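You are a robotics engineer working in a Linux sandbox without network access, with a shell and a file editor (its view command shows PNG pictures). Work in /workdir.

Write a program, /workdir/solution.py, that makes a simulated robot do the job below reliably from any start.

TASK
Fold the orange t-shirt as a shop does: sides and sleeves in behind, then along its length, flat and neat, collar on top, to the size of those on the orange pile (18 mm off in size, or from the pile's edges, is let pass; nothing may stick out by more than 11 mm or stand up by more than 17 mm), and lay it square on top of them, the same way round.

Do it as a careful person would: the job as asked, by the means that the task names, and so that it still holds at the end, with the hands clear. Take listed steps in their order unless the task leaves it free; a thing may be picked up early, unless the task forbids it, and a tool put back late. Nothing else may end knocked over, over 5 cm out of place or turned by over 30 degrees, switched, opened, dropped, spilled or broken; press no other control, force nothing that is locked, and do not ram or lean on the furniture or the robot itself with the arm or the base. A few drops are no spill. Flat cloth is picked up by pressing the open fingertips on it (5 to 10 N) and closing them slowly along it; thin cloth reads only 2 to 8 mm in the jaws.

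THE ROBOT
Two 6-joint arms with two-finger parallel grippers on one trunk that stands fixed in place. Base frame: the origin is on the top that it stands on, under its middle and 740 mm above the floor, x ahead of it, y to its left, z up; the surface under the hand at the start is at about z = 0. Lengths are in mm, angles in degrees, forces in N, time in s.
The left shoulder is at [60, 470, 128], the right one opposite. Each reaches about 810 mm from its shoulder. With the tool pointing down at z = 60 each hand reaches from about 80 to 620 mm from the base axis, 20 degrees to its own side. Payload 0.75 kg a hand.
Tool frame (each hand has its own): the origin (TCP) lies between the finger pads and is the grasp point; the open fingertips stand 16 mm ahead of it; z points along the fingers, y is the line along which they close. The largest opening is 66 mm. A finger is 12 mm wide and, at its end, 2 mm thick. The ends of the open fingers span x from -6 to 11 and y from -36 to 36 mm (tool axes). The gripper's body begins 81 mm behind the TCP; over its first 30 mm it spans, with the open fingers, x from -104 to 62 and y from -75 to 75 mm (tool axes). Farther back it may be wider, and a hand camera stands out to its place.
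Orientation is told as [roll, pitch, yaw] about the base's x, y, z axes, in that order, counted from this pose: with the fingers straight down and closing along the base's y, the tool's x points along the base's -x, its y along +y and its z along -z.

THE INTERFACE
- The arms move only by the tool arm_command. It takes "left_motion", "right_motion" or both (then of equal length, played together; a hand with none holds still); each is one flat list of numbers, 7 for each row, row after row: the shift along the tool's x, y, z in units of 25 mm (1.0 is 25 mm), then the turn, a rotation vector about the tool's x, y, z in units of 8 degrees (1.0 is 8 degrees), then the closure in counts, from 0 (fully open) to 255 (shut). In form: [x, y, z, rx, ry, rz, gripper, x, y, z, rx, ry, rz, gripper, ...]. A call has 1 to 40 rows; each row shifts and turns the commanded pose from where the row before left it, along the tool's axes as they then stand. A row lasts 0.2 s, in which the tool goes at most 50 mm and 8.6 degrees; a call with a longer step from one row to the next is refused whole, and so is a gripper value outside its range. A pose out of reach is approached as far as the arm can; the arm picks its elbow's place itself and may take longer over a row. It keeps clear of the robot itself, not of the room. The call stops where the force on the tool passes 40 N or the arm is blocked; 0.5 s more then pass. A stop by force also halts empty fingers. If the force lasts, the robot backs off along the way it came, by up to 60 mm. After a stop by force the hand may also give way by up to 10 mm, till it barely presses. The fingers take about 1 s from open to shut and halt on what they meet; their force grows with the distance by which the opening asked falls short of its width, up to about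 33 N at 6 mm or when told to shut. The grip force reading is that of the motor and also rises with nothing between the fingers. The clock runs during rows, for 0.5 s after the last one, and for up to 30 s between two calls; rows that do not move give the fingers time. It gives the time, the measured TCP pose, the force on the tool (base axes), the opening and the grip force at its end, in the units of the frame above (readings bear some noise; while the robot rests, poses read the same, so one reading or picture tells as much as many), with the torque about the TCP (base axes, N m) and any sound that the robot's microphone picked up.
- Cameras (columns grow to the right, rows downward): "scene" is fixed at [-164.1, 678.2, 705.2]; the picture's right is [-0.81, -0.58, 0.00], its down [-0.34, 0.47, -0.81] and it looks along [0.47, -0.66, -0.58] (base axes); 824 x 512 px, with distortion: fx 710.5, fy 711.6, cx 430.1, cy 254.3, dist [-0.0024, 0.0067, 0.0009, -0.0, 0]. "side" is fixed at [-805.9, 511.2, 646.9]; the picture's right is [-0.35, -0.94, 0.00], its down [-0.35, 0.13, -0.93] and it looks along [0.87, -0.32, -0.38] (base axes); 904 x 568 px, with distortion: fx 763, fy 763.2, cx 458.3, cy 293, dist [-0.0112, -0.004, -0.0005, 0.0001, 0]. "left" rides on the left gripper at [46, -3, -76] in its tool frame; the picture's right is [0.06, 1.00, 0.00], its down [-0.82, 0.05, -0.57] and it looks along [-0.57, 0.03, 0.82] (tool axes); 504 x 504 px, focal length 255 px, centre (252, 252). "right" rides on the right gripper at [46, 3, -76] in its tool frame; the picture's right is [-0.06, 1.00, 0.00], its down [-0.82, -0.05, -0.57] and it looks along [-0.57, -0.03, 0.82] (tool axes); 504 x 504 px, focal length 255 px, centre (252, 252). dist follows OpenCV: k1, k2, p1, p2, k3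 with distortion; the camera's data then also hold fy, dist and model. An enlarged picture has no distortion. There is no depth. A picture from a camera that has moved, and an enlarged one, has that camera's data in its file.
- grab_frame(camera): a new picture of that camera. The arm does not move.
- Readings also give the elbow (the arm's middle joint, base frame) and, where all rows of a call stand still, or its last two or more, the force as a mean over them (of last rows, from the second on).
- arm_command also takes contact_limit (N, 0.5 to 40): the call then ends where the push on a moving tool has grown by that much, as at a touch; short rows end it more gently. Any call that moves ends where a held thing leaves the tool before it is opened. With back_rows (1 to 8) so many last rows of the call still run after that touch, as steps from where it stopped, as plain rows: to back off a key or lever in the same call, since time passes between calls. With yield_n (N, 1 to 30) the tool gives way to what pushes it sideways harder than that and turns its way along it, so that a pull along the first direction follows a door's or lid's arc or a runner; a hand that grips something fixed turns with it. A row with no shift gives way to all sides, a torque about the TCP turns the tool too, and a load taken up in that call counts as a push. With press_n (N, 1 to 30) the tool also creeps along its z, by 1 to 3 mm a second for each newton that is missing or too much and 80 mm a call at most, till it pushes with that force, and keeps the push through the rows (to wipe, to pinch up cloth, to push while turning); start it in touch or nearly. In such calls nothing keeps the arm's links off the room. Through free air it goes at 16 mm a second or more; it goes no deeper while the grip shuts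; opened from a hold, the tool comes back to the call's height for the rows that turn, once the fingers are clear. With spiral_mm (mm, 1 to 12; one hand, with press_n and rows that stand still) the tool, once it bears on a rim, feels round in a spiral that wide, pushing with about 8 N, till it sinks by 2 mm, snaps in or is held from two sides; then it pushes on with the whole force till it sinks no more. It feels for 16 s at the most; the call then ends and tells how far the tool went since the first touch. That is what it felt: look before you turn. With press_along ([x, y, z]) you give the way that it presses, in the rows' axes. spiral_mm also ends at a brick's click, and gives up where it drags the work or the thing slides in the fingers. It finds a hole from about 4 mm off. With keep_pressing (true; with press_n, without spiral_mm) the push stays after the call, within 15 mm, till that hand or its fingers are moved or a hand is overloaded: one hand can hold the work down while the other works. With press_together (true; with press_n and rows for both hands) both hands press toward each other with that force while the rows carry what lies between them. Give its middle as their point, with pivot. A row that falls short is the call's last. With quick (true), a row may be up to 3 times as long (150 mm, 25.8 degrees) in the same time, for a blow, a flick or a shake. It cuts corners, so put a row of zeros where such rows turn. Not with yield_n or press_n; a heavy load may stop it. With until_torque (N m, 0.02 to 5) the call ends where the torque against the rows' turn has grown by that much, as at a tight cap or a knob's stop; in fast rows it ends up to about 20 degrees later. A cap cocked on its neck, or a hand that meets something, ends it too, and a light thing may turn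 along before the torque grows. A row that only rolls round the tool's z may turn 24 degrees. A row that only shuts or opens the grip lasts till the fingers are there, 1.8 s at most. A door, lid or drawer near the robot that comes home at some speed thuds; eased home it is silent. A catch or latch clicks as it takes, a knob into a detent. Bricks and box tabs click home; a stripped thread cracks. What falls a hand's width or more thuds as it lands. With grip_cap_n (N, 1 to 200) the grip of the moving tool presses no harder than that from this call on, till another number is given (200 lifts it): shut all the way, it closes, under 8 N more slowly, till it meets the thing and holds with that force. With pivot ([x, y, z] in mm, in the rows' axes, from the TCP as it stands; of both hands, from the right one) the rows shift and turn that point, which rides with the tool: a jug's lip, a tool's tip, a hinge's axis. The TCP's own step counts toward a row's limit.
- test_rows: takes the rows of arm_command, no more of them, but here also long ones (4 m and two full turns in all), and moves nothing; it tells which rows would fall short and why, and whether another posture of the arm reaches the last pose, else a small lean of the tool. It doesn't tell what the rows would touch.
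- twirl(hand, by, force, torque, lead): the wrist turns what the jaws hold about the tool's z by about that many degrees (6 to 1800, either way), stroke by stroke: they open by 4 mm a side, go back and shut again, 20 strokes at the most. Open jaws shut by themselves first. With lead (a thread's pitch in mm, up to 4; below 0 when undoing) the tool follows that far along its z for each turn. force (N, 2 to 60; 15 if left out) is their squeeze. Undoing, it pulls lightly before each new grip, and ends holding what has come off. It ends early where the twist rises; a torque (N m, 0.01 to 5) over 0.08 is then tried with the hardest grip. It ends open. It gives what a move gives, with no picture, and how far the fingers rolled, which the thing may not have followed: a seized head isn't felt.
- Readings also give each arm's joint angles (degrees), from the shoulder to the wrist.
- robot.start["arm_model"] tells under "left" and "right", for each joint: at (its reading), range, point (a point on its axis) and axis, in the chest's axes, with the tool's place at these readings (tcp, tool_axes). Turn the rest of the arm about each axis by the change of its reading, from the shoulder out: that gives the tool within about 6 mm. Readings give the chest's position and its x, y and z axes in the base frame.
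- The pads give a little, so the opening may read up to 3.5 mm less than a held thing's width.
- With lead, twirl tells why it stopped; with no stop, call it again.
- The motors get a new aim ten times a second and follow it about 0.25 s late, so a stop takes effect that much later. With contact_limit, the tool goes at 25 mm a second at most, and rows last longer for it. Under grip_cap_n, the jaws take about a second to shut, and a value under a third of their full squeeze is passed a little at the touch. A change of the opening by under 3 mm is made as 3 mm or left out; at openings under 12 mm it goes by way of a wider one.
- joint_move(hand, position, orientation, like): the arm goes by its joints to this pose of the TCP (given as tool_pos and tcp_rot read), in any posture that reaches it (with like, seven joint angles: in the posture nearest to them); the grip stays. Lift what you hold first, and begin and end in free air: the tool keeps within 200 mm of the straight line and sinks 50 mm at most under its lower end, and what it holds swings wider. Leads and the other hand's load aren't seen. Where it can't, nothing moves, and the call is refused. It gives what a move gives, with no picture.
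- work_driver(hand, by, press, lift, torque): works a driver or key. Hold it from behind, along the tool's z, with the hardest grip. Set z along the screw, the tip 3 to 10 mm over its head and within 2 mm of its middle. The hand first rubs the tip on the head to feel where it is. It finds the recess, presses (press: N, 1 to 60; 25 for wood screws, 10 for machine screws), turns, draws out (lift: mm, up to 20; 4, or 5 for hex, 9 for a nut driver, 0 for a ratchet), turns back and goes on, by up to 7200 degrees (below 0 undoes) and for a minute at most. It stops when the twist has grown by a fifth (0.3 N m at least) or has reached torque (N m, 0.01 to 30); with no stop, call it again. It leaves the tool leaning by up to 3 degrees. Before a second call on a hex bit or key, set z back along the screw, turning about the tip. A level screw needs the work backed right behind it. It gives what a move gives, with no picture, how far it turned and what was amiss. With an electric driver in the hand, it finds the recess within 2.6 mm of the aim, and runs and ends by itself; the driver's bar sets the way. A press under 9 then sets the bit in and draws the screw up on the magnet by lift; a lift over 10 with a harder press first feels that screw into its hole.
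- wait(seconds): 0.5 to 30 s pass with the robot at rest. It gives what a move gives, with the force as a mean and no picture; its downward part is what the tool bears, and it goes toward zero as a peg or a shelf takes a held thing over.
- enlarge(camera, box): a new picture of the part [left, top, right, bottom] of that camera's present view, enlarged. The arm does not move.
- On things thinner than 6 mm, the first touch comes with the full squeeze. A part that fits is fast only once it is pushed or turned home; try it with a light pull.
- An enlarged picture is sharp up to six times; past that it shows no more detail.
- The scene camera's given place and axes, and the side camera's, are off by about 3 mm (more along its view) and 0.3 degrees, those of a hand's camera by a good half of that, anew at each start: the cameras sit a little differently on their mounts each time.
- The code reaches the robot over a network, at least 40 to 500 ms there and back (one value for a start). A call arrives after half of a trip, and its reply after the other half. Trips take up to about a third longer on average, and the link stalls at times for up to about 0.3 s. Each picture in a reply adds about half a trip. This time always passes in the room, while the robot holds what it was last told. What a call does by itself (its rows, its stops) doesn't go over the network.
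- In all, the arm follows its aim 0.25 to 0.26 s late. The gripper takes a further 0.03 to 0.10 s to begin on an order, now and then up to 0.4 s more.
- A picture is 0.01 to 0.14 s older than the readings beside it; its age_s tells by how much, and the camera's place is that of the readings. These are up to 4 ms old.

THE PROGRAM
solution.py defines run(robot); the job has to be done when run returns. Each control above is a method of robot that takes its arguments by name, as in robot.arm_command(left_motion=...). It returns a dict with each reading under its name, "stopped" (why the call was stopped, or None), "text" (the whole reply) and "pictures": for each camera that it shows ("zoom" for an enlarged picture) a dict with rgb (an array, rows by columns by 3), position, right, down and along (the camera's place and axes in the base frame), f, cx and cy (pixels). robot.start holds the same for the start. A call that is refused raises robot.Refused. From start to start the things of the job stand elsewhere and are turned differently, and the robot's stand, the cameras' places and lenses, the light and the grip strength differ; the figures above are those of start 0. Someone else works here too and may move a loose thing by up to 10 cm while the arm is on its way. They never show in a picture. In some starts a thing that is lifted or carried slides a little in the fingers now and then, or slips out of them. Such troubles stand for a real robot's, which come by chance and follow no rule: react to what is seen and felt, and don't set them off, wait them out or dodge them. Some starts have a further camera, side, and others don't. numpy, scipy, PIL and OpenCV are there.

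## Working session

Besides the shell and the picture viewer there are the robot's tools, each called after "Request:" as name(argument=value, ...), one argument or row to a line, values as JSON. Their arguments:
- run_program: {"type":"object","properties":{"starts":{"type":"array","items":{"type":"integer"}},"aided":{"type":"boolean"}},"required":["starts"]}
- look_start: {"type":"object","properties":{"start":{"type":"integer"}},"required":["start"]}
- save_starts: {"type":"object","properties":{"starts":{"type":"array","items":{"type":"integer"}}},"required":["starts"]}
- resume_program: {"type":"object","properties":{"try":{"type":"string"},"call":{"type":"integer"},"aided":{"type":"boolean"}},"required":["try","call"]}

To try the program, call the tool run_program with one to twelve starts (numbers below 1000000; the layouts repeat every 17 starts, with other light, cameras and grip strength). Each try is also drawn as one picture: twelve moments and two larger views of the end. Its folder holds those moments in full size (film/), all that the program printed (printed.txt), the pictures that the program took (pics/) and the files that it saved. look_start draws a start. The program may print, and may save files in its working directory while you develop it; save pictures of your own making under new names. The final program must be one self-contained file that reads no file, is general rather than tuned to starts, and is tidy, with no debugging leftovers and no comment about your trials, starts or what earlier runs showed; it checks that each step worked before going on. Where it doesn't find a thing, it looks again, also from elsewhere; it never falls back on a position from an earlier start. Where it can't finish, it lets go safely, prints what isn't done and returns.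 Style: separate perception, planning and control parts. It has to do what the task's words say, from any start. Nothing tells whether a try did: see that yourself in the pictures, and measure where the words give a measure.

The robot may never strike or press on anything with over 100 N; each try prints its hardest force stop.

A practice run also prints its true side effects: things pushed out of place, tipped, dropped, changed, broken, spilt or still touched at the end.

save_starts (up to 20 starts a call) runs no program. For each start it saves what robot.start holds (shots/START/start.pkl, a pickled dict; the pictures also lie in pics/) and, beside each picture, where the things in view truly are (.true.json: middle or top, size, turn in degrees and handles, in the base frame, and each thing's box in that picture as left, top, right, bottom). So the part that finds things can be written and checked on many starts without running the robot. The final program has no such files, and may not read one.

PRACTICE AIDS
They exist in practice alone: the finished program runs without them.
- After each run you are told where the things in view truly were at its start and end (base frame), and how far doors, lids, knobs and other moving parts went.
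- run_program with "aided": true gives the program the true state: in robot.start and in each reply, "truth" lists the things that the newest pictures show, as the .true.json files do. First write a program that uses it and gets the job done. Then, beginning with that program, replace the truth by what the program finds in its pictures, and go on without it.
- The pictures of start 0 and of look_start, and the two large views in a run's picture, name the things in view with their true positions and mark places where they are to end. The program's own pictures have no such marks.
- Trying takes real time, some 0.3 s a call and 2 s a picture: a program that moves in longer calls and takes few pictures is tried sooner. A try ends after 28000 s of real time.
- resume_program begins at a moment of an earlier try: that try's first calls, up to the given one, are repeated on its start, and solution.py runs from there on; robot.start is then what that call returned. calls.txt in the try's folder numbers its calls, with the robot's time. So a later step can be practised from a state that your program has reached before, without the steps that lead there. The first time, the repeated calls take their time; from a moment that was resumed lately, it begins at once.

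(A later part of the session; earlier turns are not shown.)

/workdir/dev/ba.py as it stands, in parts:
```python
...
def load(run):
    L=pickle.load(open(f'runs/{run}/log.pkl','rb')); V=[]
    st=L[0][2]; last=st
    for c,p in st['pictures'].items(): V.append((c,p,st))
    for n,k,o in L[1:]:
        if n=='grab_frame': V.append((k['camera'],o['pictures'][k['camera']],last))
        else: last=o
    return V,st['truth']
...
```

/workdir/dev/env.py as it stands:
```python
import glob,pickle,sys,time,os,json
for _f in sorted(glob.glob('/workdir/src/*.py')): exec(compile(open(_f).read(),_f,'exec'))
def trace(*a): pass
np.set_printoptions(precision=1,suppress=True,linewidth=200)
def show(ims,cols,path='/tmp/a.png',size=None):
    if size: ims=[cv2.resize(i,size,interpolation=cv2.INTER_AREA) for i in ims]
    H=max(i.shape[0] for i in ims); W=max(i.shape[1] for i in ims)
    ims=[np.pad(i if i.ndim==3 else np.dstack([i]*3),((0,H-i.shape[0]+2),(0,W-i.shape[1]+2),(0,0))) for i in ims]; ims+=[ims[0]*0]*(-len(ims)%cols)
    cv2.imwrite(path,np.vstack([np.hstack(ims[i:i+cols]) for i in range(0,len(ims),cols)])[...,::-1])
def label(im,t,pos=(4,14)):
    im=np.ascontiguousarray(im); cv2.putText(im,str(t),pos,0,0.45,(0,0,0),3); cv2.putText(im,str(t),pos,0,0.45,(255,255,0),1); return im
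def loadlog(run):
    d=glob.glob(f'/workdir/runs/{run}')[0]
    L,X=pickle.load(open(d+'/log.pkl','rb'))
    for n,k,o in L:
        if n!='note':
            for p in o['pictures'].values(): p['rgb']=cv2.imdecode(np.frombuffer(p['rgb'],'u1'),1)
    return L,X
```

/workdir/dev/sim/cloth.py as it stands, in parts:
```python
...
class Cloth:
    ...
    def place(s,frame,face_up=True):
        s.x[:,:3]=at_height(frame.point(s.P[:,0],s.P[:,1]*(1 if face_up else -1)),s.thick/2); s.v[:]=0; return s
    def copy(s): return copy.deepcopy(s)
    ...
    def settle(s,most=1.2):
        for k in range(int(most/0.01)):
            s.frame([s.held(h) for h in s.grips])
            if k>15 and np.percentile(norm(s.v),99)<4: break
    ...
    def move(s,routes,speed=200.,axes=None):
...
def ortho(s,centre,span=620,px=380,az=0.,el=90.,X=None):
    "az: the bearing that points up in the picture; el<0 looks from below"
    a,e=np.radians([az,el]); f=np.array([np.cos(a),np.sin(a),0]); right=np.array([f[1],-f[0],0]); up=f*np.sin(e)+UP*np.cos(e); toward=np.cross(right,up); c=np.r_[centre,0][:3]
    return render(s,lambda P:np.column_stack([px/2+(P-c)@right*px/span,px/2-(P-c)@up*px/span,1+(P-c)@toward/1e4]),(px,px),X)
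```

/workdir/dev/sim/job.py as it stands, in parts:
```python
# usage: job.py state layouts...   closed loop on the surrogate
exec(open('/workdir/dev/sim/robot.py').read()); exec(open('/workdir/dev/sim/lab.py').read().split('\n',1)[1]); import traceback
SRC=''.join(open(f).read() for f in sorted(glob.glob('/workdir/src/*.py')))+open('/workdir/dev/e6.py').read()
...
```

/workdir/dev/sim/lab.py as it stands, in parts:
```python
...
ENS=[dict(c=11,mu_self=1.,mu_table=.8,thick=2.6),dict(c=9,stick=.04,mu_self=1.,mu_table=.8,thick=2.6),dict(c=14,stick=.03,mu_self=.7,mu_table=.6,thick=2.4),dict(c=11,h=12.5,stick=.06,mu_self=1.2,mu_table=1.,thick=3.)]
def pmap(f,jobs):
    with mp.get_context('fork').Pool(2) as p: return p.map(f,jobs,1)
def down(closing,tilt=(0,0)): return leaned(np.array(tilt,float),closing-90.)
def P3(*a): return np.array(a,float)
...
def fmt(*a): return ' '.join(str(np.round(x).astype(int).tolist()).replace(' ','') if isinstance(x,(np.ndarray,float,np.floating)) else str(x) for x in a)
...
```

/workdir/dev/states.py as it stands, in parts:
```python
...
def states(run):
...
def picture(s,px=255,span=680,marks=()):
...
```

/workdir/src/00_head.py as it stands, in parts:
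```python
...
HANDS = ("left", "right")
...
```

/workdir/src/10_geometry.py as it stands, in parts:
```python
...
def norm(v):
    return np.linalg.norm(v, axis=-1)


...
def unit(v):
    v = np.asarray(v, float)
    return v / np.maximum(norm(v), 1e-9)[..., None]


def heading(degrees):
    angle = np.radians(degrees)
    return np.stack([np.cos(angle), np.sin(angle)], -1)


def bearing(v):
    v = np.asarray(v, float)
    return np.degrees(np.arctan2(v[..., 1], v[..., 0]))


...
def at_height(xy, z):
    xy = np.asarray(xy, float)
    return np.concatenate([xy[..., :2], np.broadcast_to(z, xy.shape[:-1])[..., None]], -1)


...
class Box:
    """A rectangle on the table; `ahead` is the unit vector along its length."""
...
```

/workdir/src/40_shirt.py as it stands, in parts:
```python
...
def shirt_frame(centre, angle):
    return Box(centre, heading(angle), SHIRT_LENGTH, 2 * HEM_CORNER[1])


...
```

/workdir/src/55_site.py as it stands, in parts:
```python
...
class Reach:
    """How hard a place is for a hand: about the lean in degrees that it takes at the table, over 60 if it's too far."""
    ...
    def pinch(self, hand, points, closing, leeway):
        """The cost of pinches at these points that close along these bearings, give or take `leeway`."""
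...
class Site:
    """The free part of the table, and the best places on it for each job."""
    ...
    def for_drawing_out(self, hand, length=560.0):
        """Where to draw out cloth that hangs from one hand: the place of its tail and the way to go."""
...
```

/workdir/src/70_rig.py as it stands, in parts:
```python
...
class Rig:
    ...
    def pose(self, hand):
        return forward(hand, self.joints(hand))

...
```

```bash
cd /workdir; cat > /tmp/sh.py <<'E'
exec(open('/workdir/dev/states.py').read())
S=[s for p in ['019*','014*'] for r in sorted(glob.glob('/workdir/runs/'+p)) if os.path.exists(r+'/log.pkl') for s in states(r.split('/')[-1]) if s['tag'] in('shake',)]
print(len(S))
show([picture(s,218,720) for s in S][:42],7)
E
time python3 /tmp/sh.py; cat dev/sim/lab.py dev/sim/robot.py | cut -c1-260
```

```text
40
exec(open('/workdir/dev/sim/cloth.py').read())
import multiprocessing as mp
ENS=[dict(c=11,mu_self=1.,mu_table=.8,thick=2.6),dict(c=9,stick=.04,mu_self=1.,mu_table=.8,thick=2.6),dict(c=14,stick=.03,mu_self=.7,mu_table=.6,thick=2.4),dict(c=11,h=12.5,stick=.06,mu_self=1.2,mu_table=1.,thick=3.)]
def pmap(f,jobs):
    with mp.get_context('fork').Pool(2) as p: return p.map(f,jobs,1)
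def down(closing,tilt=(0,0)): return leaned(np.array(tilt,float),closing-90.)
def P3(*a): return np.array(a,float)
def box_of(c,frame=None):
    L=c.X[:,:2] if frame is None else frame.local(c.X); return np.r_[L.min(0),L.max(0)][[0,2,1,3]]
def fmt(*a): return ' '.join(str(np.round(x).astype(int).tolist()).replace(' ','') if isinstance(x,(np.ndarray,float,np.floating)) else str(x) for x in a)
def side_fold(c,s,H,inward,w=(96,100),taut=4,extra=0,opening=33.):
    c.pinch({'left':(P3(207,s*w[0],0),down(90)),'right':(P3(-232,s*w[1],0),down(90))},opening)
    c.move({h:[p[0],p[0]+[k*taut,-s*inward,H],p[0]+[k*taut,s*extra,14]] for (h,p),k in zip(c.pose.items(),(1,-1))}); c.release()
def strip(k):
    f=f'/tmp/strip{k}.pkl'
    if not os.path.exists(f):
        c=Cloth(**ENS[k]); side_fold(c,1,390,400); side_fold(c,-1,165,160); pickle.dump(c,open(f,'wb'))
    return pickle.load(open(f,'rb'))
exec(open('/workdir/dev/sim/cloth.py').read())
WORLDS=pickle.load(open('/workdir/dev/worlds.pkl','rb'))
class SimRobot:
    class Refused(Exception): pass
    def __init__(s,layout,cloth,offsets=None,start=None,slop=0.,seed=0):
        s.start=dict(start or pickle.load(open(f'/workdir/shots/{layout}/start.pkl','rb'))); s.c=cloth; s.table,pc,pa,s.heap=WORLDS[layout]
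        s.c.pile=Box(np.array(pc,float),heading(pa) if np.ndim(pa)==0 else np.array(pa,float),244.,215.); s.home=copy.deepcopy(s.c.pile)
        s.c.fixed=[s.c.solid((0,0,0),np.eye(3),(46,46,90),44.,0.4),s.c.solid((-60,0,370),turn(1,-11.),(18,18,400),15.,0.4)]+[s.c.solid((40,k*470,0),np.eye(3),(110,100,45),40.,0.4) for k in(1,-1)]
        s.P={h:read_pose(s.start,h) for h in HANDS}; s.cal=Calibration(s.start); s.t=0; s.gap={h:66. for h in HANDS}; s.off=offsets or {h:np.zeros(6) for h in HANDS}
        s.force={h:0. for h in HANDS}; s.up={h:0. for h in HANDS}; s.awake=0; s.notes=[]; s.rng=np.random.default_rng(seed); s.slop={h:s.rng.normal(0,slop,3)*[1,1,0] for h in HANDS}; s.under={}
        s.start['pictures']={k:s.picture(k) for k in s.start['pictures']}; s.start['truth']=s.truth(); s.pile_way=[]
    def warn(s,*a):
        t=' '.join(str(np.round(x).tolist()) if isinstance(x,(np.ndarray,float)) else str(x) for x in a)
        if not s.notes or s.notes[-1][0]!=a[0]: print('   !',round(s.t),t)
        s.notes.append(a)
    def truth(s):
        X=s.c.X; at=lambda p:X[norm(s.c.P-p).argmin()].round().tolist()
        return [dict(name='orange t-shirt',own_corners=[at(p) for p in((-242,168),(-242,-168),(116,265),(116,-265))],neck=at((227,0)),lies_open=0,top_z=round(X[:,2].max())),
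                dict(name='folded orange t-shirt',centre=np.r_[s.c.pile.centre,31].round().tolist(),yaw=round(float(bearing(s.c.pile.ahead))-90))]
    def reading(s,stopped=None):
        o=dict(stopped=stopped,text='',time_s=round(s.t,1),pictures={},truth=s.truth())
        for h,(p,A) in s.P.items():
            o[h+'_tool_pos']=(p+s.up[h]*UP).round(1).tolist(); o[h+'_tcp_rot']=Rotation.from_matrix(A@TOOL_DOWN).as_euler('xyz',degrees=True).tolist(); o[h+'_wrist_force']=[0,0,s.force[h]]
            o[h+'_finger_gap']=max(s.gap[h],2.6*s.c.grips[h]['n'] if h in s.c.grips else 0)
        return o
    def wait(s,seconds): s.t+=seconds; return s.reading()
    def arm_command(s,**k):
        lim=3 if k.get('quick') else 1; paths={}; want={}; c=s.c
        for h in HANDS:
            if h+'_motion' not in k: continue
            R=np.array(k[h+'_motion']).reshape(-1,7); assert len(R)<=40; L=[s.P[h]]
            for r in R:
                if norm(r[:3])*25>50*lim or norm(r[3:6])*8>8.6*lim: raise s.Refused(f'step {r}')
                p,A=L[-1]; L.append((p+A@r[:3]*25,A@from_rotvec(r[3:6]*8)))
            s.P[h]=L[-1]; P=straight_path(*L); q=inverse(h,P.tcp,P.axes)
            if joint_slack(q).min()<-4: s.warn('slack',h,q[joint_slack(q).argmin()])
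            P=Path(*forward(h,q+s.off[h])); rows=len(R)
            if clearance(P.tcp,P.axes).min()<-3: s.warn('clearance',h,P.tcp[clearance(P.tcp,P.axes).argmin()],clearance(P.tcp,P.axes).min())
            ix=np.r_[np.linspace(0,rows,20*rows+1),[rows]*40]; P=P.at(ndimage.uniform_filter1d(np.r_[[0]*25,ix],21,mode='nearest')[14:-11])
            tip=P.tcp+TIP*P.axes[...,2]+s.slop[h]; tip=ndimage.uniform_filter1d(tip,15,axis=0,mode='nearest'); paths[h]=Path(tip,P.axes)
            want[h]=66*(1-R[np.minimum(ix.astype(int),rows-1),6]/255)
        sp={h:arm_spheres(h,paths[h].tcp[::10]-TIP*paths[h].axes[::10,:,2],paths[h].axes[::10]) if h in paths else arm_spheres(h,*s.P[h]) for h in HANDS}
        if arms_gap(*sp.values()).min()<-8: s.warn('arms touch',arms_gap(*sp.values()).min())
        for i in range(len(ix)):
            targets=[]
            for h,P in paths.items():
                tip,A=P.tcp[i].copy(),P.axes[i]; old=s.gap[h]; s.gap[h]+=np.clip(want[h][i]-old,-0.7,0.7); floor=-99
                if tip[2]<75:
                    floor=2.+abs(A[2,1])*s.gap[h]/2; inpile=depth_inside(c.pile.corners(),tip)
                    if tip[2]>30 and inpile>0 or s.up[h]>0 and inpile>0 and tip[2]+s.up[h]>30: floor+=41
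                    elif tip[2]<39: s.push(tip,A,s.gap[h])
                s.up[h]=max(floor-tip[2],0); s.force[h]=s.up[h]*2.5; tip[2]+=s.up[h]
                if floor>40 and s.gap[h]>60 and i>0 and (s.force[h]>3 or k.get('press_n')):
                    s.move_pile(replace(c.pile,centre=c.pile.centre+0.93*(P.tcp[i]-P.tcp[i-1])[:2]))
                if s.force[h]>40: s.warn('force',h,tip,s.force[h])
                if h in c.grips:
                    c.pose[h]=tip,A; g=c.grips[h]; g['gap']=min(g['gap'],s.gap[h])
                    if s.gap[h]>g['gap']+5: del c.grips[h]; s.awake=100
                elif s.gap[h]<old and tip[2]<floor+5 and old>12: c.grab(h,tip,A,old); s.under.pop(h,0)
                elif s.force[h]>3 or (k.get('press_n') and h in s.under):
                    if h not in s.under:
                        idx=np.nonzero(np.min([norm(c.X[:,:2]-(tip+w*A[:,1]*s.gap[h]/2)[:2]) for w in(1,-1)],0)<8)[0]; loc=(c.X[idx]-tip)*[1,1,0]
                        s.under[h]=[idx,loc@A,c.X[idx,2],0]
                    u=s.under[h]; u[3]=min(u[3]+0.08,1); Q=tip+u[1]@A.T; z=u[2]-(floor>30)*41; Q[:,2]=u[2]-u[3]*np.maximum(z-2-0.25*z,0)*(z<45); targets.append((u[0],Q))
                else: s.under.pop(h,0)
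            targets+=[c.held(h) for h in c.grips]
            if targets: s.awake=max(s.awake,30)
            if s.awake>0:
                c.frame(targets); s.awake-=1
                if s.awake==0 and np.percentile(norm(c.v),98)>6 and i<len(ix)-1: s.awake=10
        s.t+=rows*0.2+0.8; return s.reading()
    def push(s,tip,A,gap):
        c=s.c
        for _ in range(3):
            for w in(1,-1):
                p=(tip+w*A[:,1]*(gap/2+1))[:2]; loc=c.pile.local(p); d=np.array([125.,110.5])-abs(loc); a=d.argmin()
                if d[a]>0:
                    n=-np.sign(loc[a])*c.pile.axes()[a]; r=p-c.pile.centre; m=left_of(r)@n/86.**2; lam=min(d[a],1.5)/(1+m*m*86**2); old=c.pile
                    s.move_pile(Box(old.centre+lam*n,heading(bearing(old.ahead)+np.degrees(lam*m)),244.,215.))
    def move_pile(s,new):
        c=s.c; old=c.pile; c.pile=new; on=(c.x[:,2]>39)&(depth_inside(old.corners(25),c.X)>0)&(c.w>0); c.x[on,:2]=c.pile.point(*old.local(c.X[on]).T)
        if (depth_inside(new.corners(8),c.X[~on])>0).any(): s.awake=20
        if norm(new.local([0,0]).clip([-122,-107],[122,107])-new.local([0,0]))<44: s.warn('pile at post')
    def picture(s,cam):
        p=dict(s.start['pictures'][cam]); p.pop('dist',0)
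        if cam in HANDS:
            tcp,A=s.P[cam]; pos,A=s.cal.camera_on_tool(cam,tcp+s.up[cam]*UP,A); p.update(position=pos,right=A[:,0],down=A[:,1],along=A[:,2])
        pos,A=told_pose(p); H,W=p['rgb'].shape[:2]; f=np.array([p['f'],p.get('fy',p['f'])]); mid=np.array([p['cx'],p['cy']])-0.5
        def project(P): L=(P-pos)@A; return np.column_stack([L[:,:2]/np.maximum(L[:,2:],1)*f+mid,np.where(L[:,2]>8,1/np.maximum(L[:,2],1),-1)])
        ray=at_height((np.stack(np.meshgrid(np.arange(0,W,4)+1.5,np.arange(0,H,4)+1.5),-1)-mid)/f,1.)@A.T; hit=pos-ray*pos[2]/np.minimum(ray[...,2:],-1e-3)
        g=np.where((depth_inside(s.table,hit)>0)[...,None],(150,146,140),(120,95,85)); g[(norm(hit[...,:2])<48)|(norm(abs(hit[...,:2])-[60,470])<100)]=35
        p['rgb']=render(s.c,project,(W,H),mark=False,ground=cv2.resize(g.astype('u1'),(W,H)))
        if cam in HANDS: p['rgb'][HAND_WINDOW==0]=30
        return p
    def grab_frame(s,camera): s.t+=0.5; return dict(pictures={camera:s.picture(camera)},truth=s.truth(),text='taken',stopped=None)
real	0m12.768s
user	0m11.464s
sys	0m1.565s
```

View /tmp/a.png

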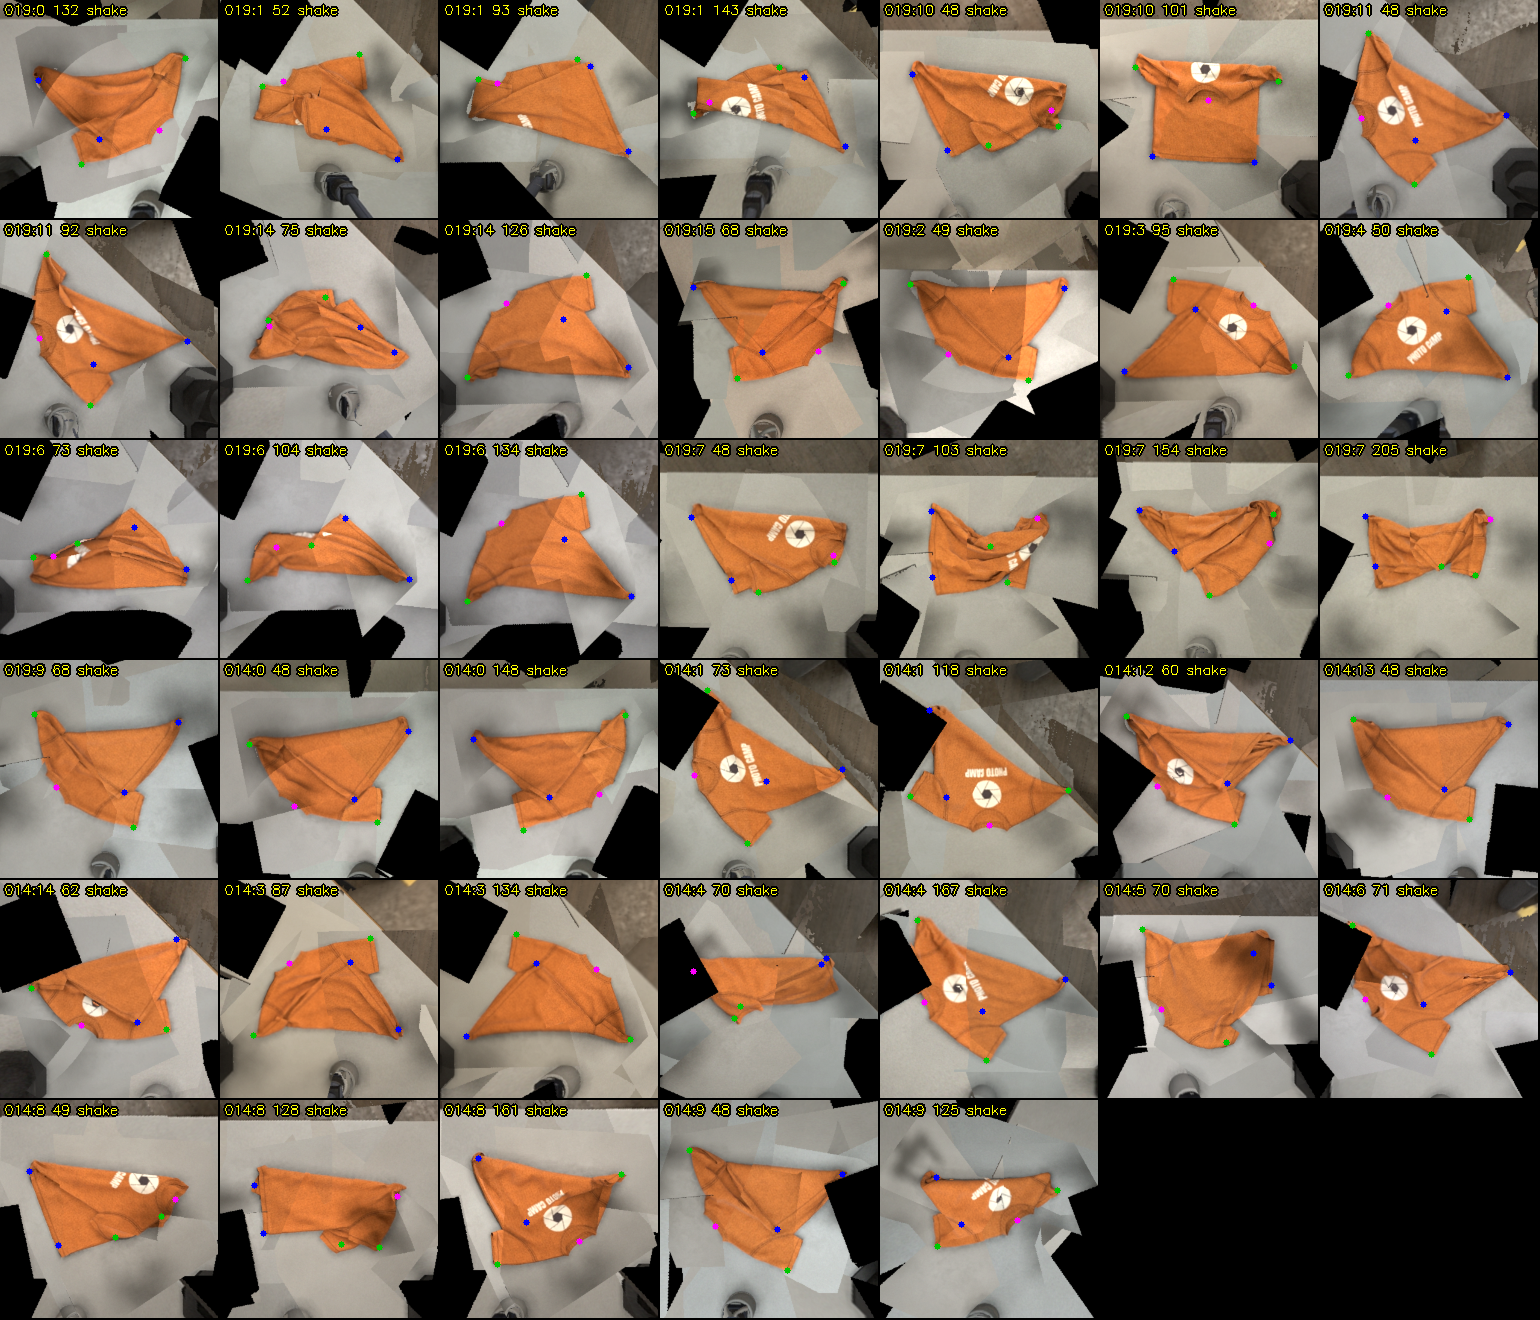

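```bash
cd /workdir; ls runs/014_start0; for r in runs/014_start* runs/019_start*; do echo $r $(grep -E '^# (span|shake)' $r/trace.txt | awk '{printf "%s%s ", ($2=="shake"?"S":""), int($3)}'); done; python3 - <<'E'
exec(open('/workdir/dev/env.py').read())
W=pickle.load(open('dev/worlds.pkl','rb')); R=Reach()
for n in range(17):
    table,pc,pa,heap=W[n]; s=Site(table,Box(np.array(pc,float),heading(pa) if np.ndim(pa)==0 else np.array(pa,float),244.,215.),R)
    print(n,table.min(0),table.max(0),[ (l.centre.tolist(),round(float(bearing(l.ahead)))) for l in [s.for_drawing_out(h) for h in HANDS]])
E
```

```text
calls.txt
film
film.png
log.pkl
pics
printed.txt
solution.py
trace.txt
runs/014_start0 418 500 S500 312 433 347 S487
runs/014_start1 336 398 406 S485 425 477 S477
runs/014_start12 417 438 506 S506
runs/014_start13 416 487 S487
runs/014_start14 425 450 485 S485
runs/014_start15
runs/014_start3 430 441 435 S467 472 487 S487
runs/014_start4 331 447 436 S428 433 400 465 S419 348 423 498 S498
runs/014_start5 363 387 419 S388
runs/014_start6 448 417 438 S496
runs/014_start8 407 491 S491 442 445 381 S442 366 484 S484
runs/014_start9 402 496 S496 388 443 432 S380
runs/019_start0 418 465 408 422 419 397 S454
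runs/019_start1 357 483 S483 444 471 502 S502 469 466 452 S472
runs/019_start10 396 481 S481 485 346 345 S426
runs/019_start11 318 483 S483 444 484 S484
runs/019_start14 426 459 448 S471 454 461 467 S498
runs/019_start15 405 459 418 S462
runs/019_start2 402 481 S481
runs/019_start3 500 526 S526 289 419 497 S497
runs/019_start4 341 495 S495
runs/019_start6 439 425 288 S477 438 501 S501 469 504 S504
runs/019_start7 397 491 S491 470 350 394 S335 436 379 420 S402 431 417 378 S364
runs/019_start9 420 426 425 S434
0 [-224. -614.] [616. 664.] [([226.0, 16.0], 68), ([242.0, 48.0], -53)]
1 [-350. -482.] [922. 850.] [([242.0, -32.0], 75), ([258.0, 32.0], -98)]
2 [-236. -614.] [628. 670.] [([306.0, -16.0], 98), ([290.0, 16.0], -60)]
3 [-350. -422.] [934. 850.] [([226.0, 16.0], 75), ([322.0, 32.0], -135)]
4 [-350. -476.] [940. 838.] [([226.0, 16.0], 90), ([258.0, 32.0], -98)]
5 [-272. -620.] [574. 670.] [([274.0, -80.0], 60), ([226.0, -16.0], -67)]
6 [-350. -482.] [934. 850.] [([226.0, 16.0], 75), ([258.0, 32.0], -98)]
7 [-212. -578.] [634. 712.] [([226.0, 16.0], 45), ([226.0, -16.0], -67)]
8 [-176. -728.] [676. 562.] [([242.0, -32.0], 45), ([226.0, -16.0], -67)]
9 [ -80. -764.] [772. 526.] [([226.0, 16.0], 68), ([226.0, -16.0], -53)]
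10 [-218. -578.] [628. 706.] [([226.0, 16.0], 45), ([226.0, -16.0], -67)]
11 [-350. -560.] [862. 778.] [([274.0, -80.0], 128), ([242.0, 32.0], -98)]
12 [-350. -488.] [940. 844.] [([226.0, 16.0], 53), ([258.0, 32.0], -98)]
13 [-188. -560.] [664. 718.] [([226.0, 16.0], 68), ([338.0, 64.0], -60)]
14 [-350. -428.] [940. 850.] [([242.0, 16.0], 82), ([322.0, 32.0], -135)]
15 [-134. -716.] [718. 580.] [([226.0, 16.0], 68), ([226.0, -16.0], -53)]
16 [-350. -488.] [934. 850.] [([226.0, 16.0], 90), ([258.0, 32.0], -98)]
```

```bash
cd /workdir; grep -n -A8 'def plan_drawing_out' runs/014_start0/solution.py; cat dev/sim/cloth.py | cut -c1-240
```

```text
import sys; sys.path.insert(0,'/workdir/dev/sim'); exec(open('/workdir/dev/env.py').read())
import kernels as K, copy
from scipy.spatial import Delaunay
f32=lambda a:np.ascontiguousarray(a,np.float32); i32=lambda a:np.ascontiguousarray(a,np.int32)
def v4(a): a=np.asarray(a,float); return f32(np.concatenate([a,np.zeros(a.shape[:-1]+(4-a.shape[-1],))],-1))
@cache
def mesh(h):
    poly=np.array([(-242,168),(34,168),(24,207),(116,265),(194,149),(242,56),(231,32),(227,10)],float); poly=np.vstack([poly*[1,-1],poly[::-1]])
    B=np.vstack([np.linspace(a,b,max(1,round(norm(b-a)/h))+1)[:-1] for a,b in zip(poly,np.roll(poly,-1,0))])
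    inside=lambda P:np.array([cv2.pointPolygonTest(f32(poly),tuple(map(float,p)),True) for p in P])
    ij=np.mgrid[0:70,-40:41].reshape(2,-1).T; G=ij*[276/round(276/h),168/round(168/h)]+[-242,0]; k=inside(G)>0.55*h; G,ij=G[k],ij[k]
    P=np.vstack([G,B]); J=P.copy(); J[:len(G),0]+=0.02*(1-2*(ij[:,0]%2))*(ij[:,1]%2); J[:len(G),1]+=0.02*(1-2*(ij[:,1]%2))*(ij[:,0]%2)
    T=Delaunay(J).simplices; T=T[inside(P[T].mean(1))>0.5]
    cr=lambda a,b:a[...,0]*b[...,1]-a[...,1]*b[...,0]
    A=cr(P[T[:,1]]-P[T[:,0]],P[T[:,2]]-P[T[:,0]])/2; T[A<0]=T[A<0][:,::-1]; A=abs(A)
    mass=np.bincount(T.ravel(),np.repeat(A/3,3)); opp={}
    for t,(a,b,c) in enumerate(T):
        for e in((a,b,c),(b,c,a),(c,a,b)): opp.setdefault(tuple(sorted(e[:2])),[]).append((e[2],A[t]))
    E=np.array(sorted(opp)); E=E[np.random.default_rng(0).permutation(len(E))]; H=[];HK=[]
    cot=lambda a,b:a@b/abs(cr(a,b))
    for (a,b),o in opp.items():
        if len(o)==2:
            c,d=o[0][0],o[1][0]; e0=P[b]-P[a]; c1,c2,c3,c4=cot(e0,P[c]-P[a]),cot(e0,P[d]-P[a]),cot(-e0,P[c]-P[b]),cot(-e0,P[d]-P[b])
            span=(o[0][1]+o[1][1])/norm(e0); H.append((a,b,c,d) if cr(e0,P[c]-P[a])>0 else (a,b,d,c)); HK.append((min(norm(e0)/span,2.5)*0.75,0,0,span))
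    H,HK=np.array(H),np.array(HK)
    rim=np.array([len(opp[tuple(e)])==1 for e in E])
    return P,T,E,H,HK,mass,rim,len(G)
class Cloth:
    def __init__(s,h=10.5,c=11.,thick=2.2,mu_table=0.6,mu_self=0.6,mu_pile=0.8,drag=3.,shear=6.,stick=0.,hard=2.,dt=1/1400):
        s.__dict__.update(locals()); del s.__dict__['s']
        s.P,T,E,H,HK,mass,rim,s.inner=mesh(h); s.n=len(s.P); m0=np.median(mass); s.w0=f32(m0/mass); s.w=s.w0.copy()
        s.tri=i32(T); s.edge=i32(E); s.hinge=i32(H); s.hk=f32(HK*[9810*c**3/m0,1,1,1]); d=s.P[E[:,1]]-s.P[E[:,0]]
        s.ek=f32(np.column_stack([norm(d),np.where((np.abs(d).min(1)>0.8*h)&~rim,shear,1e-6)]))
        s.rest=v4(s.P); s.rcen=v4(s.P[T].mean(1)); s.cen=s.rcen.copy(); s.x=v4(at_height(s.P,thick/2)); s.v=s.x*0; s.xp=s.x.copy(); s.acc=s.x*0
        s.head=np.full(262144,-1,np.int32); s.nxt=np.zeros(len(T),np.int32); s.cell=s.nxt.copy(); s.pairs=np.zeros((60000,2),np.int32); s.side=np.zeros(60000,np.float32)
        s.boxes=np.zeros((0,7,4),np.float32); s.pile=None; s.fixed=[]; s.grips={}; s.t=0; s.pose={}; s.film=None
    def place(s,frame,face_up=True):
        s.x[:,:3]=at_height(frame.point(s.P[:,0],s.P[:,1]*(1 if face_up else -1)),s.thick/2); s.v[:]=0; return s
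    def copy(s): return copy.deepcopy(s)
    @property
    def X(s): return s.x[:,:3].astype(float)
    def solid(s,centre,axes,half,radius,mu,vel=(0,0,0)):
        return v4([centre,*np.asarray(axes).T,np.maximum(np.asarray(half,float)-radius,0),(radius+s.thick/2,mu,(norm(np.asarray(half,float))+5)**2),vel])
    def frame(s,targets=(),moving=(),T=0.01):
        "targets: (indices, places) to be reached after T"
        s.w[:]=s.w0
        for idx,P in targets: s.w[idx]=0; s.v[idx,:3]=(P-s.x[idx,:3])/T
        B=list(s.fixed)+list(moving)
        if s.pile is not None: B.append(s.solid(at_height(s.pile.centre,10.),turn(2,bearing(s.pile.ahead)),(122,107.5,31),8.,s.mu_pile))
        B=f32(B) if B else None; steps=round(T/s.dt); dt=T/steps
        for k in range(steps):
            if k%7==0: s.m=K.broad(s.n,s.x,s.v,s.rest,len(s.tri),s.tri,s.cen,s.rcen,s.head,s.nxt,s.cell,s.pairs,s.side,len(s.side),s.thick,8*dt,s.h*1.12)
            if k%2==0: K.bend(s.n,s.x,s.v,s.acc,len(s.hinge),s.hinge,s.hk,2*dt,0.004,s.stick,s.hard)
            K.advance(s.n,s.x,s.v,s.xp,s.w,s.acc,dt,s.drag)
            K.stretch(s.x,s.w,len(s.edge),s.edge,s.ek)
            K.narrow(s.x,s.xp,s.w,s.tri,s.m,s.pairs,s.side,s.thick,s.mu_self)
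            if B is not None: K.solids(s.n,s.x,s.xp,s.w,len(B),B,dt)
            K.finish(s.n,s.x,s.v,s.xp,s.w,dt,s.thick/2,s.mu_table)
        s.t+=T
        if s.film is not None and s.t>=s.film[0]: s.film[0]+=s.film[1]; s.film.append(s.X)
    def settle(s,most=1.2):
        for k in range(int(most/0.01)):
            s.frame([s.held(h) for h in s.grips])
            if k>15 and np.percentile(norm(s.v),99)<4: break
    # ---- pinches: tip = middle between the fingertips, axes = tool axes
    def grab(s,hand,tip,axes,opening):
        u=unit(axes[:2,1]); d=s.X-tip; along=d[:,:2]@u; aside=d[:,:2]@left_of(u)
        idx=np.nonzero((abs(along)<opening/2+3)&(abs(aside)<8)&(s.x[:,2]<tip[2]+45)&(s.x[:,2]>tip[2]-14))[0]; layers=[]
        if len(idx):
            from scipy.sparse.csgraph import connected_components
            D=norm(s.P[idx][:,None]-s.P[idx]); lab=connected_components((D<1.6*s.h)&(norm(d[idx][:,None,:2]-d[idx][:,:2])>0.55*D))[1]
            layers=[idx[lab==k] for k in range(lab.max()+1)]; layers=sorted([l for l in layers if np.ptp(along[l])>0.3*opening],key=lambda l:s.x[l,2].mean())
        if not layers: return 0
        idx=np.concatenate(layers); lev=np.concatenate([[k]*len(l) for k,l in enumerate(layers)])
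        up=UP@axes; side=at_height(left_of(u),0.)@axes
        s.grips[hand]=dict(idx=idx,lev=lev,along=along[idx],aside=aside[idx],first=d[idx]@axes,opening=opening,gap=opening,up=up,side=side,n=len(layers),base=min(s.x[idx,2].min()-tip[2],3.))
        s.pose[hand]=tip,axes; return len(layers)
    def held(s,hand):
        g=s.grips[hand]; tip,axes=s.pose[hand]; R=g['opening']/2; half=np.maximum(g['gap']/2,s.thick*(0.5+g['lev']*0.8)); a=np.clip(g['along']/R,-1,1)
        y=a*half*(1+0.6*(1-abs(a))*(1-half/R))+(g['along']-a*R); z=(1-abs(a))*np.sqrt(np.maximum(R*R-half**2,0))+g['lev']*s.thick*0.8+g['base']
        P=y[:,None]*[0,1,0]+z[:,None]*g['up']+g['aside'][:,None]*g['side']; k=min(1,(1-g['gap']/g['opening'])*2.5)
        return g['idx'],tip+(g['first']*(1-k)+P*k)@axes.T
    def pinch(s,poses,opening=33.):
        got={h:s.grab(h,*p,opening) for h,p in poses.items()}
        for k in range(40):
            for h in poses:
                if h in s.grips: s.grips[h]['gap']=opening*(1-(k+1)/40)
            s.frame([s.held(h) for h in s.grips])
        return got
    def move(s,routes,speed=200.,axes=None):
        "routes: fingertip polylines of equal count; axes: optional tool axes at their points"
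        R={h:np.asarray(r,float) for h,r in routes.items() if h in s.grips}
        if not R: return
        run=np.r_[0,np.cumsum(np.max([norm(np.diff(r,axis=0)) for r in R.values()],0)+1e-3)]; n=max(int(run[-1]/speed/0.01),20)
        ix=ndimage.uniform_filter1d(np.r_[[0]*12,np.linspace(0,run[-1],n),[run[-1]]*12],25,mode='nearest'); ix=np.interp(ix,run,np.arange(len(run)))
        paths={h:Path(r,np.broadcast_to(axes[h] if axes else s.pose[h][1],(len(r),3,3))).at(ix) for h,r in R.items()}
        for p in paths.values(): p.tcp=ndimage.uniform_filter1d(np.vstack([[p.tcp[0]]*8,p.tcp,[p.tcp[-1]]*8]),15,axis=0,mode='nearest')[8:-8]
        for k in range(len(ix)):
            for h,p in paths.items(): s.pose[h]=p.tcp[k],p.axes[k]
            s.frame([s.held(h) for h in s.grips])
    def release(s,*hands):
        for h in hands or list(s.grips): s.grips.pop(h,None)
        s.settle()
# ---------- pictures
TEX=np.zeros((600,600,3),np.uint8); TEX[:]=(205,105,45); BACK=TEX.copy(); BACK[:]=(190,92,40)
cv2.circle(TEX,(300,185),47,(225,220,205),-1); cv2.circle(TEX,(300,185),13,(70,65,70),-1)
_t=np.zeros((30,215),np.uint8); cv2.putText(_t,'PHOTO CAMP',(2,26),0,1.08,255,5); TEX[252:278,225:375][cv2.resize(_t,(150,26))>110]=(225,220,205)
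def draw_mesh(P,attr,tri,buf):
    K.raster(len(tri),tri,v4(P),v4(attr),buf[0].shape[1],buf[0].shape[0],*buf)
def render(s,project,size,X=None,mark=True,ground=(150,150,150)):
    X=s.X if X is None else X; W,H=size; buf=np.zeros((H,W),np.float32),np.zeros((H,W,4),np.float32),np.full((H,W),-1,np.int32)
    n=np.cross(X[s.tri[:,1]]-X[s.tri[:,0]],X[s.tri[:,2]]-X[s.tri[:,0]]); vn=unit(np.column_stack([np.bincount(s.tri.ravel(),np.repeat(n[:,k],3)) for k in range(3)]))
    im=np.zeros((H,W,3),np.uint8); im[:]=ground
    def paint(front,back):
        k=buf[2]>=0; a=buf[1][k]; r,c=np.clip(300-a[:,0],0,599).astype(int),np.clip(300-a[:,1],0,599).astype(int)
        im[k]=np.where((buf[2][k]%2==1)[:,None],front[r,c],back[r,c])*a[:,2:3]; buf[2][:]=-1
    if s.pile is not None:
        loc=np.array([(1,1),(-1,1),(-1,-1),(1,-1)])*[120.,106.]; Q=s.pile.point(*loc.T)
        draw_mesh(project(at_height(Q,40.)),at_height(loc+[121,0],0.85),i32([(0,1,2),(0,2,3)]),buf)
        draw_mesh(project(np.vstack([at_height(Q,40.),at_height(Q,0.)])),np.tile([-200,0,0.6],(8,1)),i32([t for k in range(4) for t in((k,(k+1)%4,k+4),((k+1)%4,(k+1)%4+4,k+4))]),buf); paint(TEX,TEX)
    draw_mesh(project(X),np.column_stack([s.P,0.45+0.55*abs(vn@unit([0.35,0.3,0.9]))]),s.tri,buf)
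    if mark:
        k=buf[2]>=0; rimd=RIM[np.clip(300-buf[1][...,0],0,599).astype(int),np.clip(300-buf[1][...,1],0,599).astype(int)]; buf[1][k&rimd,2]*=0.45
    paint(TEX,BACK if not mark else BACK[...,::-1]); return im
RIM=cv2.polylines(np.zeros((600,600),np.uint8),[np.round(300-PATTERN_POLYGON[:,::-1]).astype(np.int32)],True,1,5)>0
def ortho(s,centre,span=620,px=380,az=0.,el=90.,X=None):
    "az: the bearing that points up in the picture; el<0 looks from below"
    a,e=np.radians([az,el]); f=np.array([np.cos(a),np.sin(a),0]); right=np.array([f[1],-f[0],0]); up=f*np.sin(e)+UP*np.cos(e); toward=np.cross(right,up); c=np.r_[centre,0][:3]
    return render(s,lambda P:np.column_stack([px/2+(P-c)@right*px/span,px/2-(P-c)@up*px/span,1+(P-c)@toward/1e4]),(px,px),X)
```

```bash
cd /workdir; cat > dev/sim/t5.py <<'E'
exec(open('/workdir/dev/sim/lab.py').read())
def profile(name):
    u=np.linspace(0,1,11)
    if name=='A': return np.column_stack([490*u,585-510*u])
    if name=='B': return np.column_stack([560*u,585-510*u])
    if name=='C': return np.column_stack([560*u,585-510*u**1.5])
    if name=='D': return np.column_stack([630*u,585-510*u**1.3])
    if name=='E': return np.column_stack([540*u,575-450*u**1.6])
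def go(job):
    seed,grip=job; rng=np.random.default_rng(seed); c=Cloth(**ENS[seed%4]); c.place(shirt_frame(np.zeros(2),rng.uniform(0,360)),rng.random()<.5)
    p=c.X[norm(c.P-grip).argmin()]*[1,1,0]; c.pinch({'left':(p,down(rng.uniform(0,180)))})
    c.move({'left':[p,at_height(p[:2]*0.6,330.),P3(0,0,585)]},240); out=[];ims=[]
    for name in 'ABCDE':
        d=c.copy(); r=profile(name); d.move({'left':np.column_stack([r[:,0]*0,r[:,0],r[:,1]])},240); d.settle(0.5)
        X=d.X; h=d.pose['left'][0]; k=norm(X[:,:2]-h[:2]).argmax(); near=norm(X[:,:2]-X[k,:2]-14*unit(h[:2]-X[k,:2]))<14
        out.append(fmt(name,d.P[k],norm(X[k]-h),np.ptp(d.P[near],axis=0).max())); ims.append(label(ortho(d,[0,200],640,150),out[-1].replace(' ','')))
    print(seed,grip,*out,sep=' | ',flush=True); return ims
show(sum(pmap(go,[(s,g) for g in((-228,155),(110,245)) for s in range(8 if g[0]<0 else 4)]),[]),10)
E
time python3 dev/sim/t5.py
```

```text
1 | (-228, 155) | A [170,-185] 524 21 | B [116,-265] 549 24 | C [146,-220] 539 48 | D [140,-229] 540 21 | E [122,-256] 515 24
0 | (-228, 155) | A [194,-149] 516 32 | B [176,-176] 535 32 | C [188,-158] 506 39 | D [170,-185] 538 68 | E [194,-149] 490 42
3 | (-228, 155) | A [116,-265] 517 20 | B [116,-265] 520 20 | C [116,-265] 520 19 | D [116,-265] 531 14 | E [116,-265] 507 17
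2 | (-228, 155) | A [116,-265] 482 28 | B [116,-265] 541 24 | C [116,-265] 501 18 | D [116,-265] 548 18 | E [116,-265] 477 18
4 | (-228, 155) | A [242,-56] 504 52 | B [242,-56] 513 35 | C [242,-56] 488 135 | D [116,-265] 527 18 | E [218,-102] 470 32
5 | (-228, 155) | A [182,-167] 528 38 | B [182,-167] 542 47 | C [164,-194] 529 66 | D [170,-185] 544 36 | E [188,-158] 522 48
6 | (-228, 155) | A [218,-102] 525 32 | B [213,-112] 521 21 | C [188,-158] 525 42 | D [176,-176] 536 36 | E [188,-158] 508 39
7 | (-228, 155) | A [151,-212] 529 29 | B [116,-265] 551 20 | C [116,-265] 540 14 | D [116,-265] 554 20 | E [116,-265] 524 14
1 | (110, 245) | A [-242,-168] 530 21 | B [-242,-168] 548 21 | C [-242,-168] 510 42 | D [-242,-168] 552 21 | E [-242,-168] 495 42
0 | (110, 245) | A [-157,-168] 447 53 | B [-189,-168] 488 74 | C [-242,-168] 469 21 | D [-242,-168] 530 21 | E [-242,-168] 455 21
3 | (110, 245) | A [-242,-168] 504 13 | B [-242,-168] 546 13 | C [-242,-168] 478 13 | D [-242,-168] 538 13 | E [-242,-168] 463 13
2 | (110, 245) | A [-242,-168] 518 21 | B [-242,-168] 532 21 | C [-242,-168] 501 21 | D [-242,-168] 535 21 | E [-242,-168] 482 21
real	0m59.846s
user	1m56.966s
sys	0m0.111s
```

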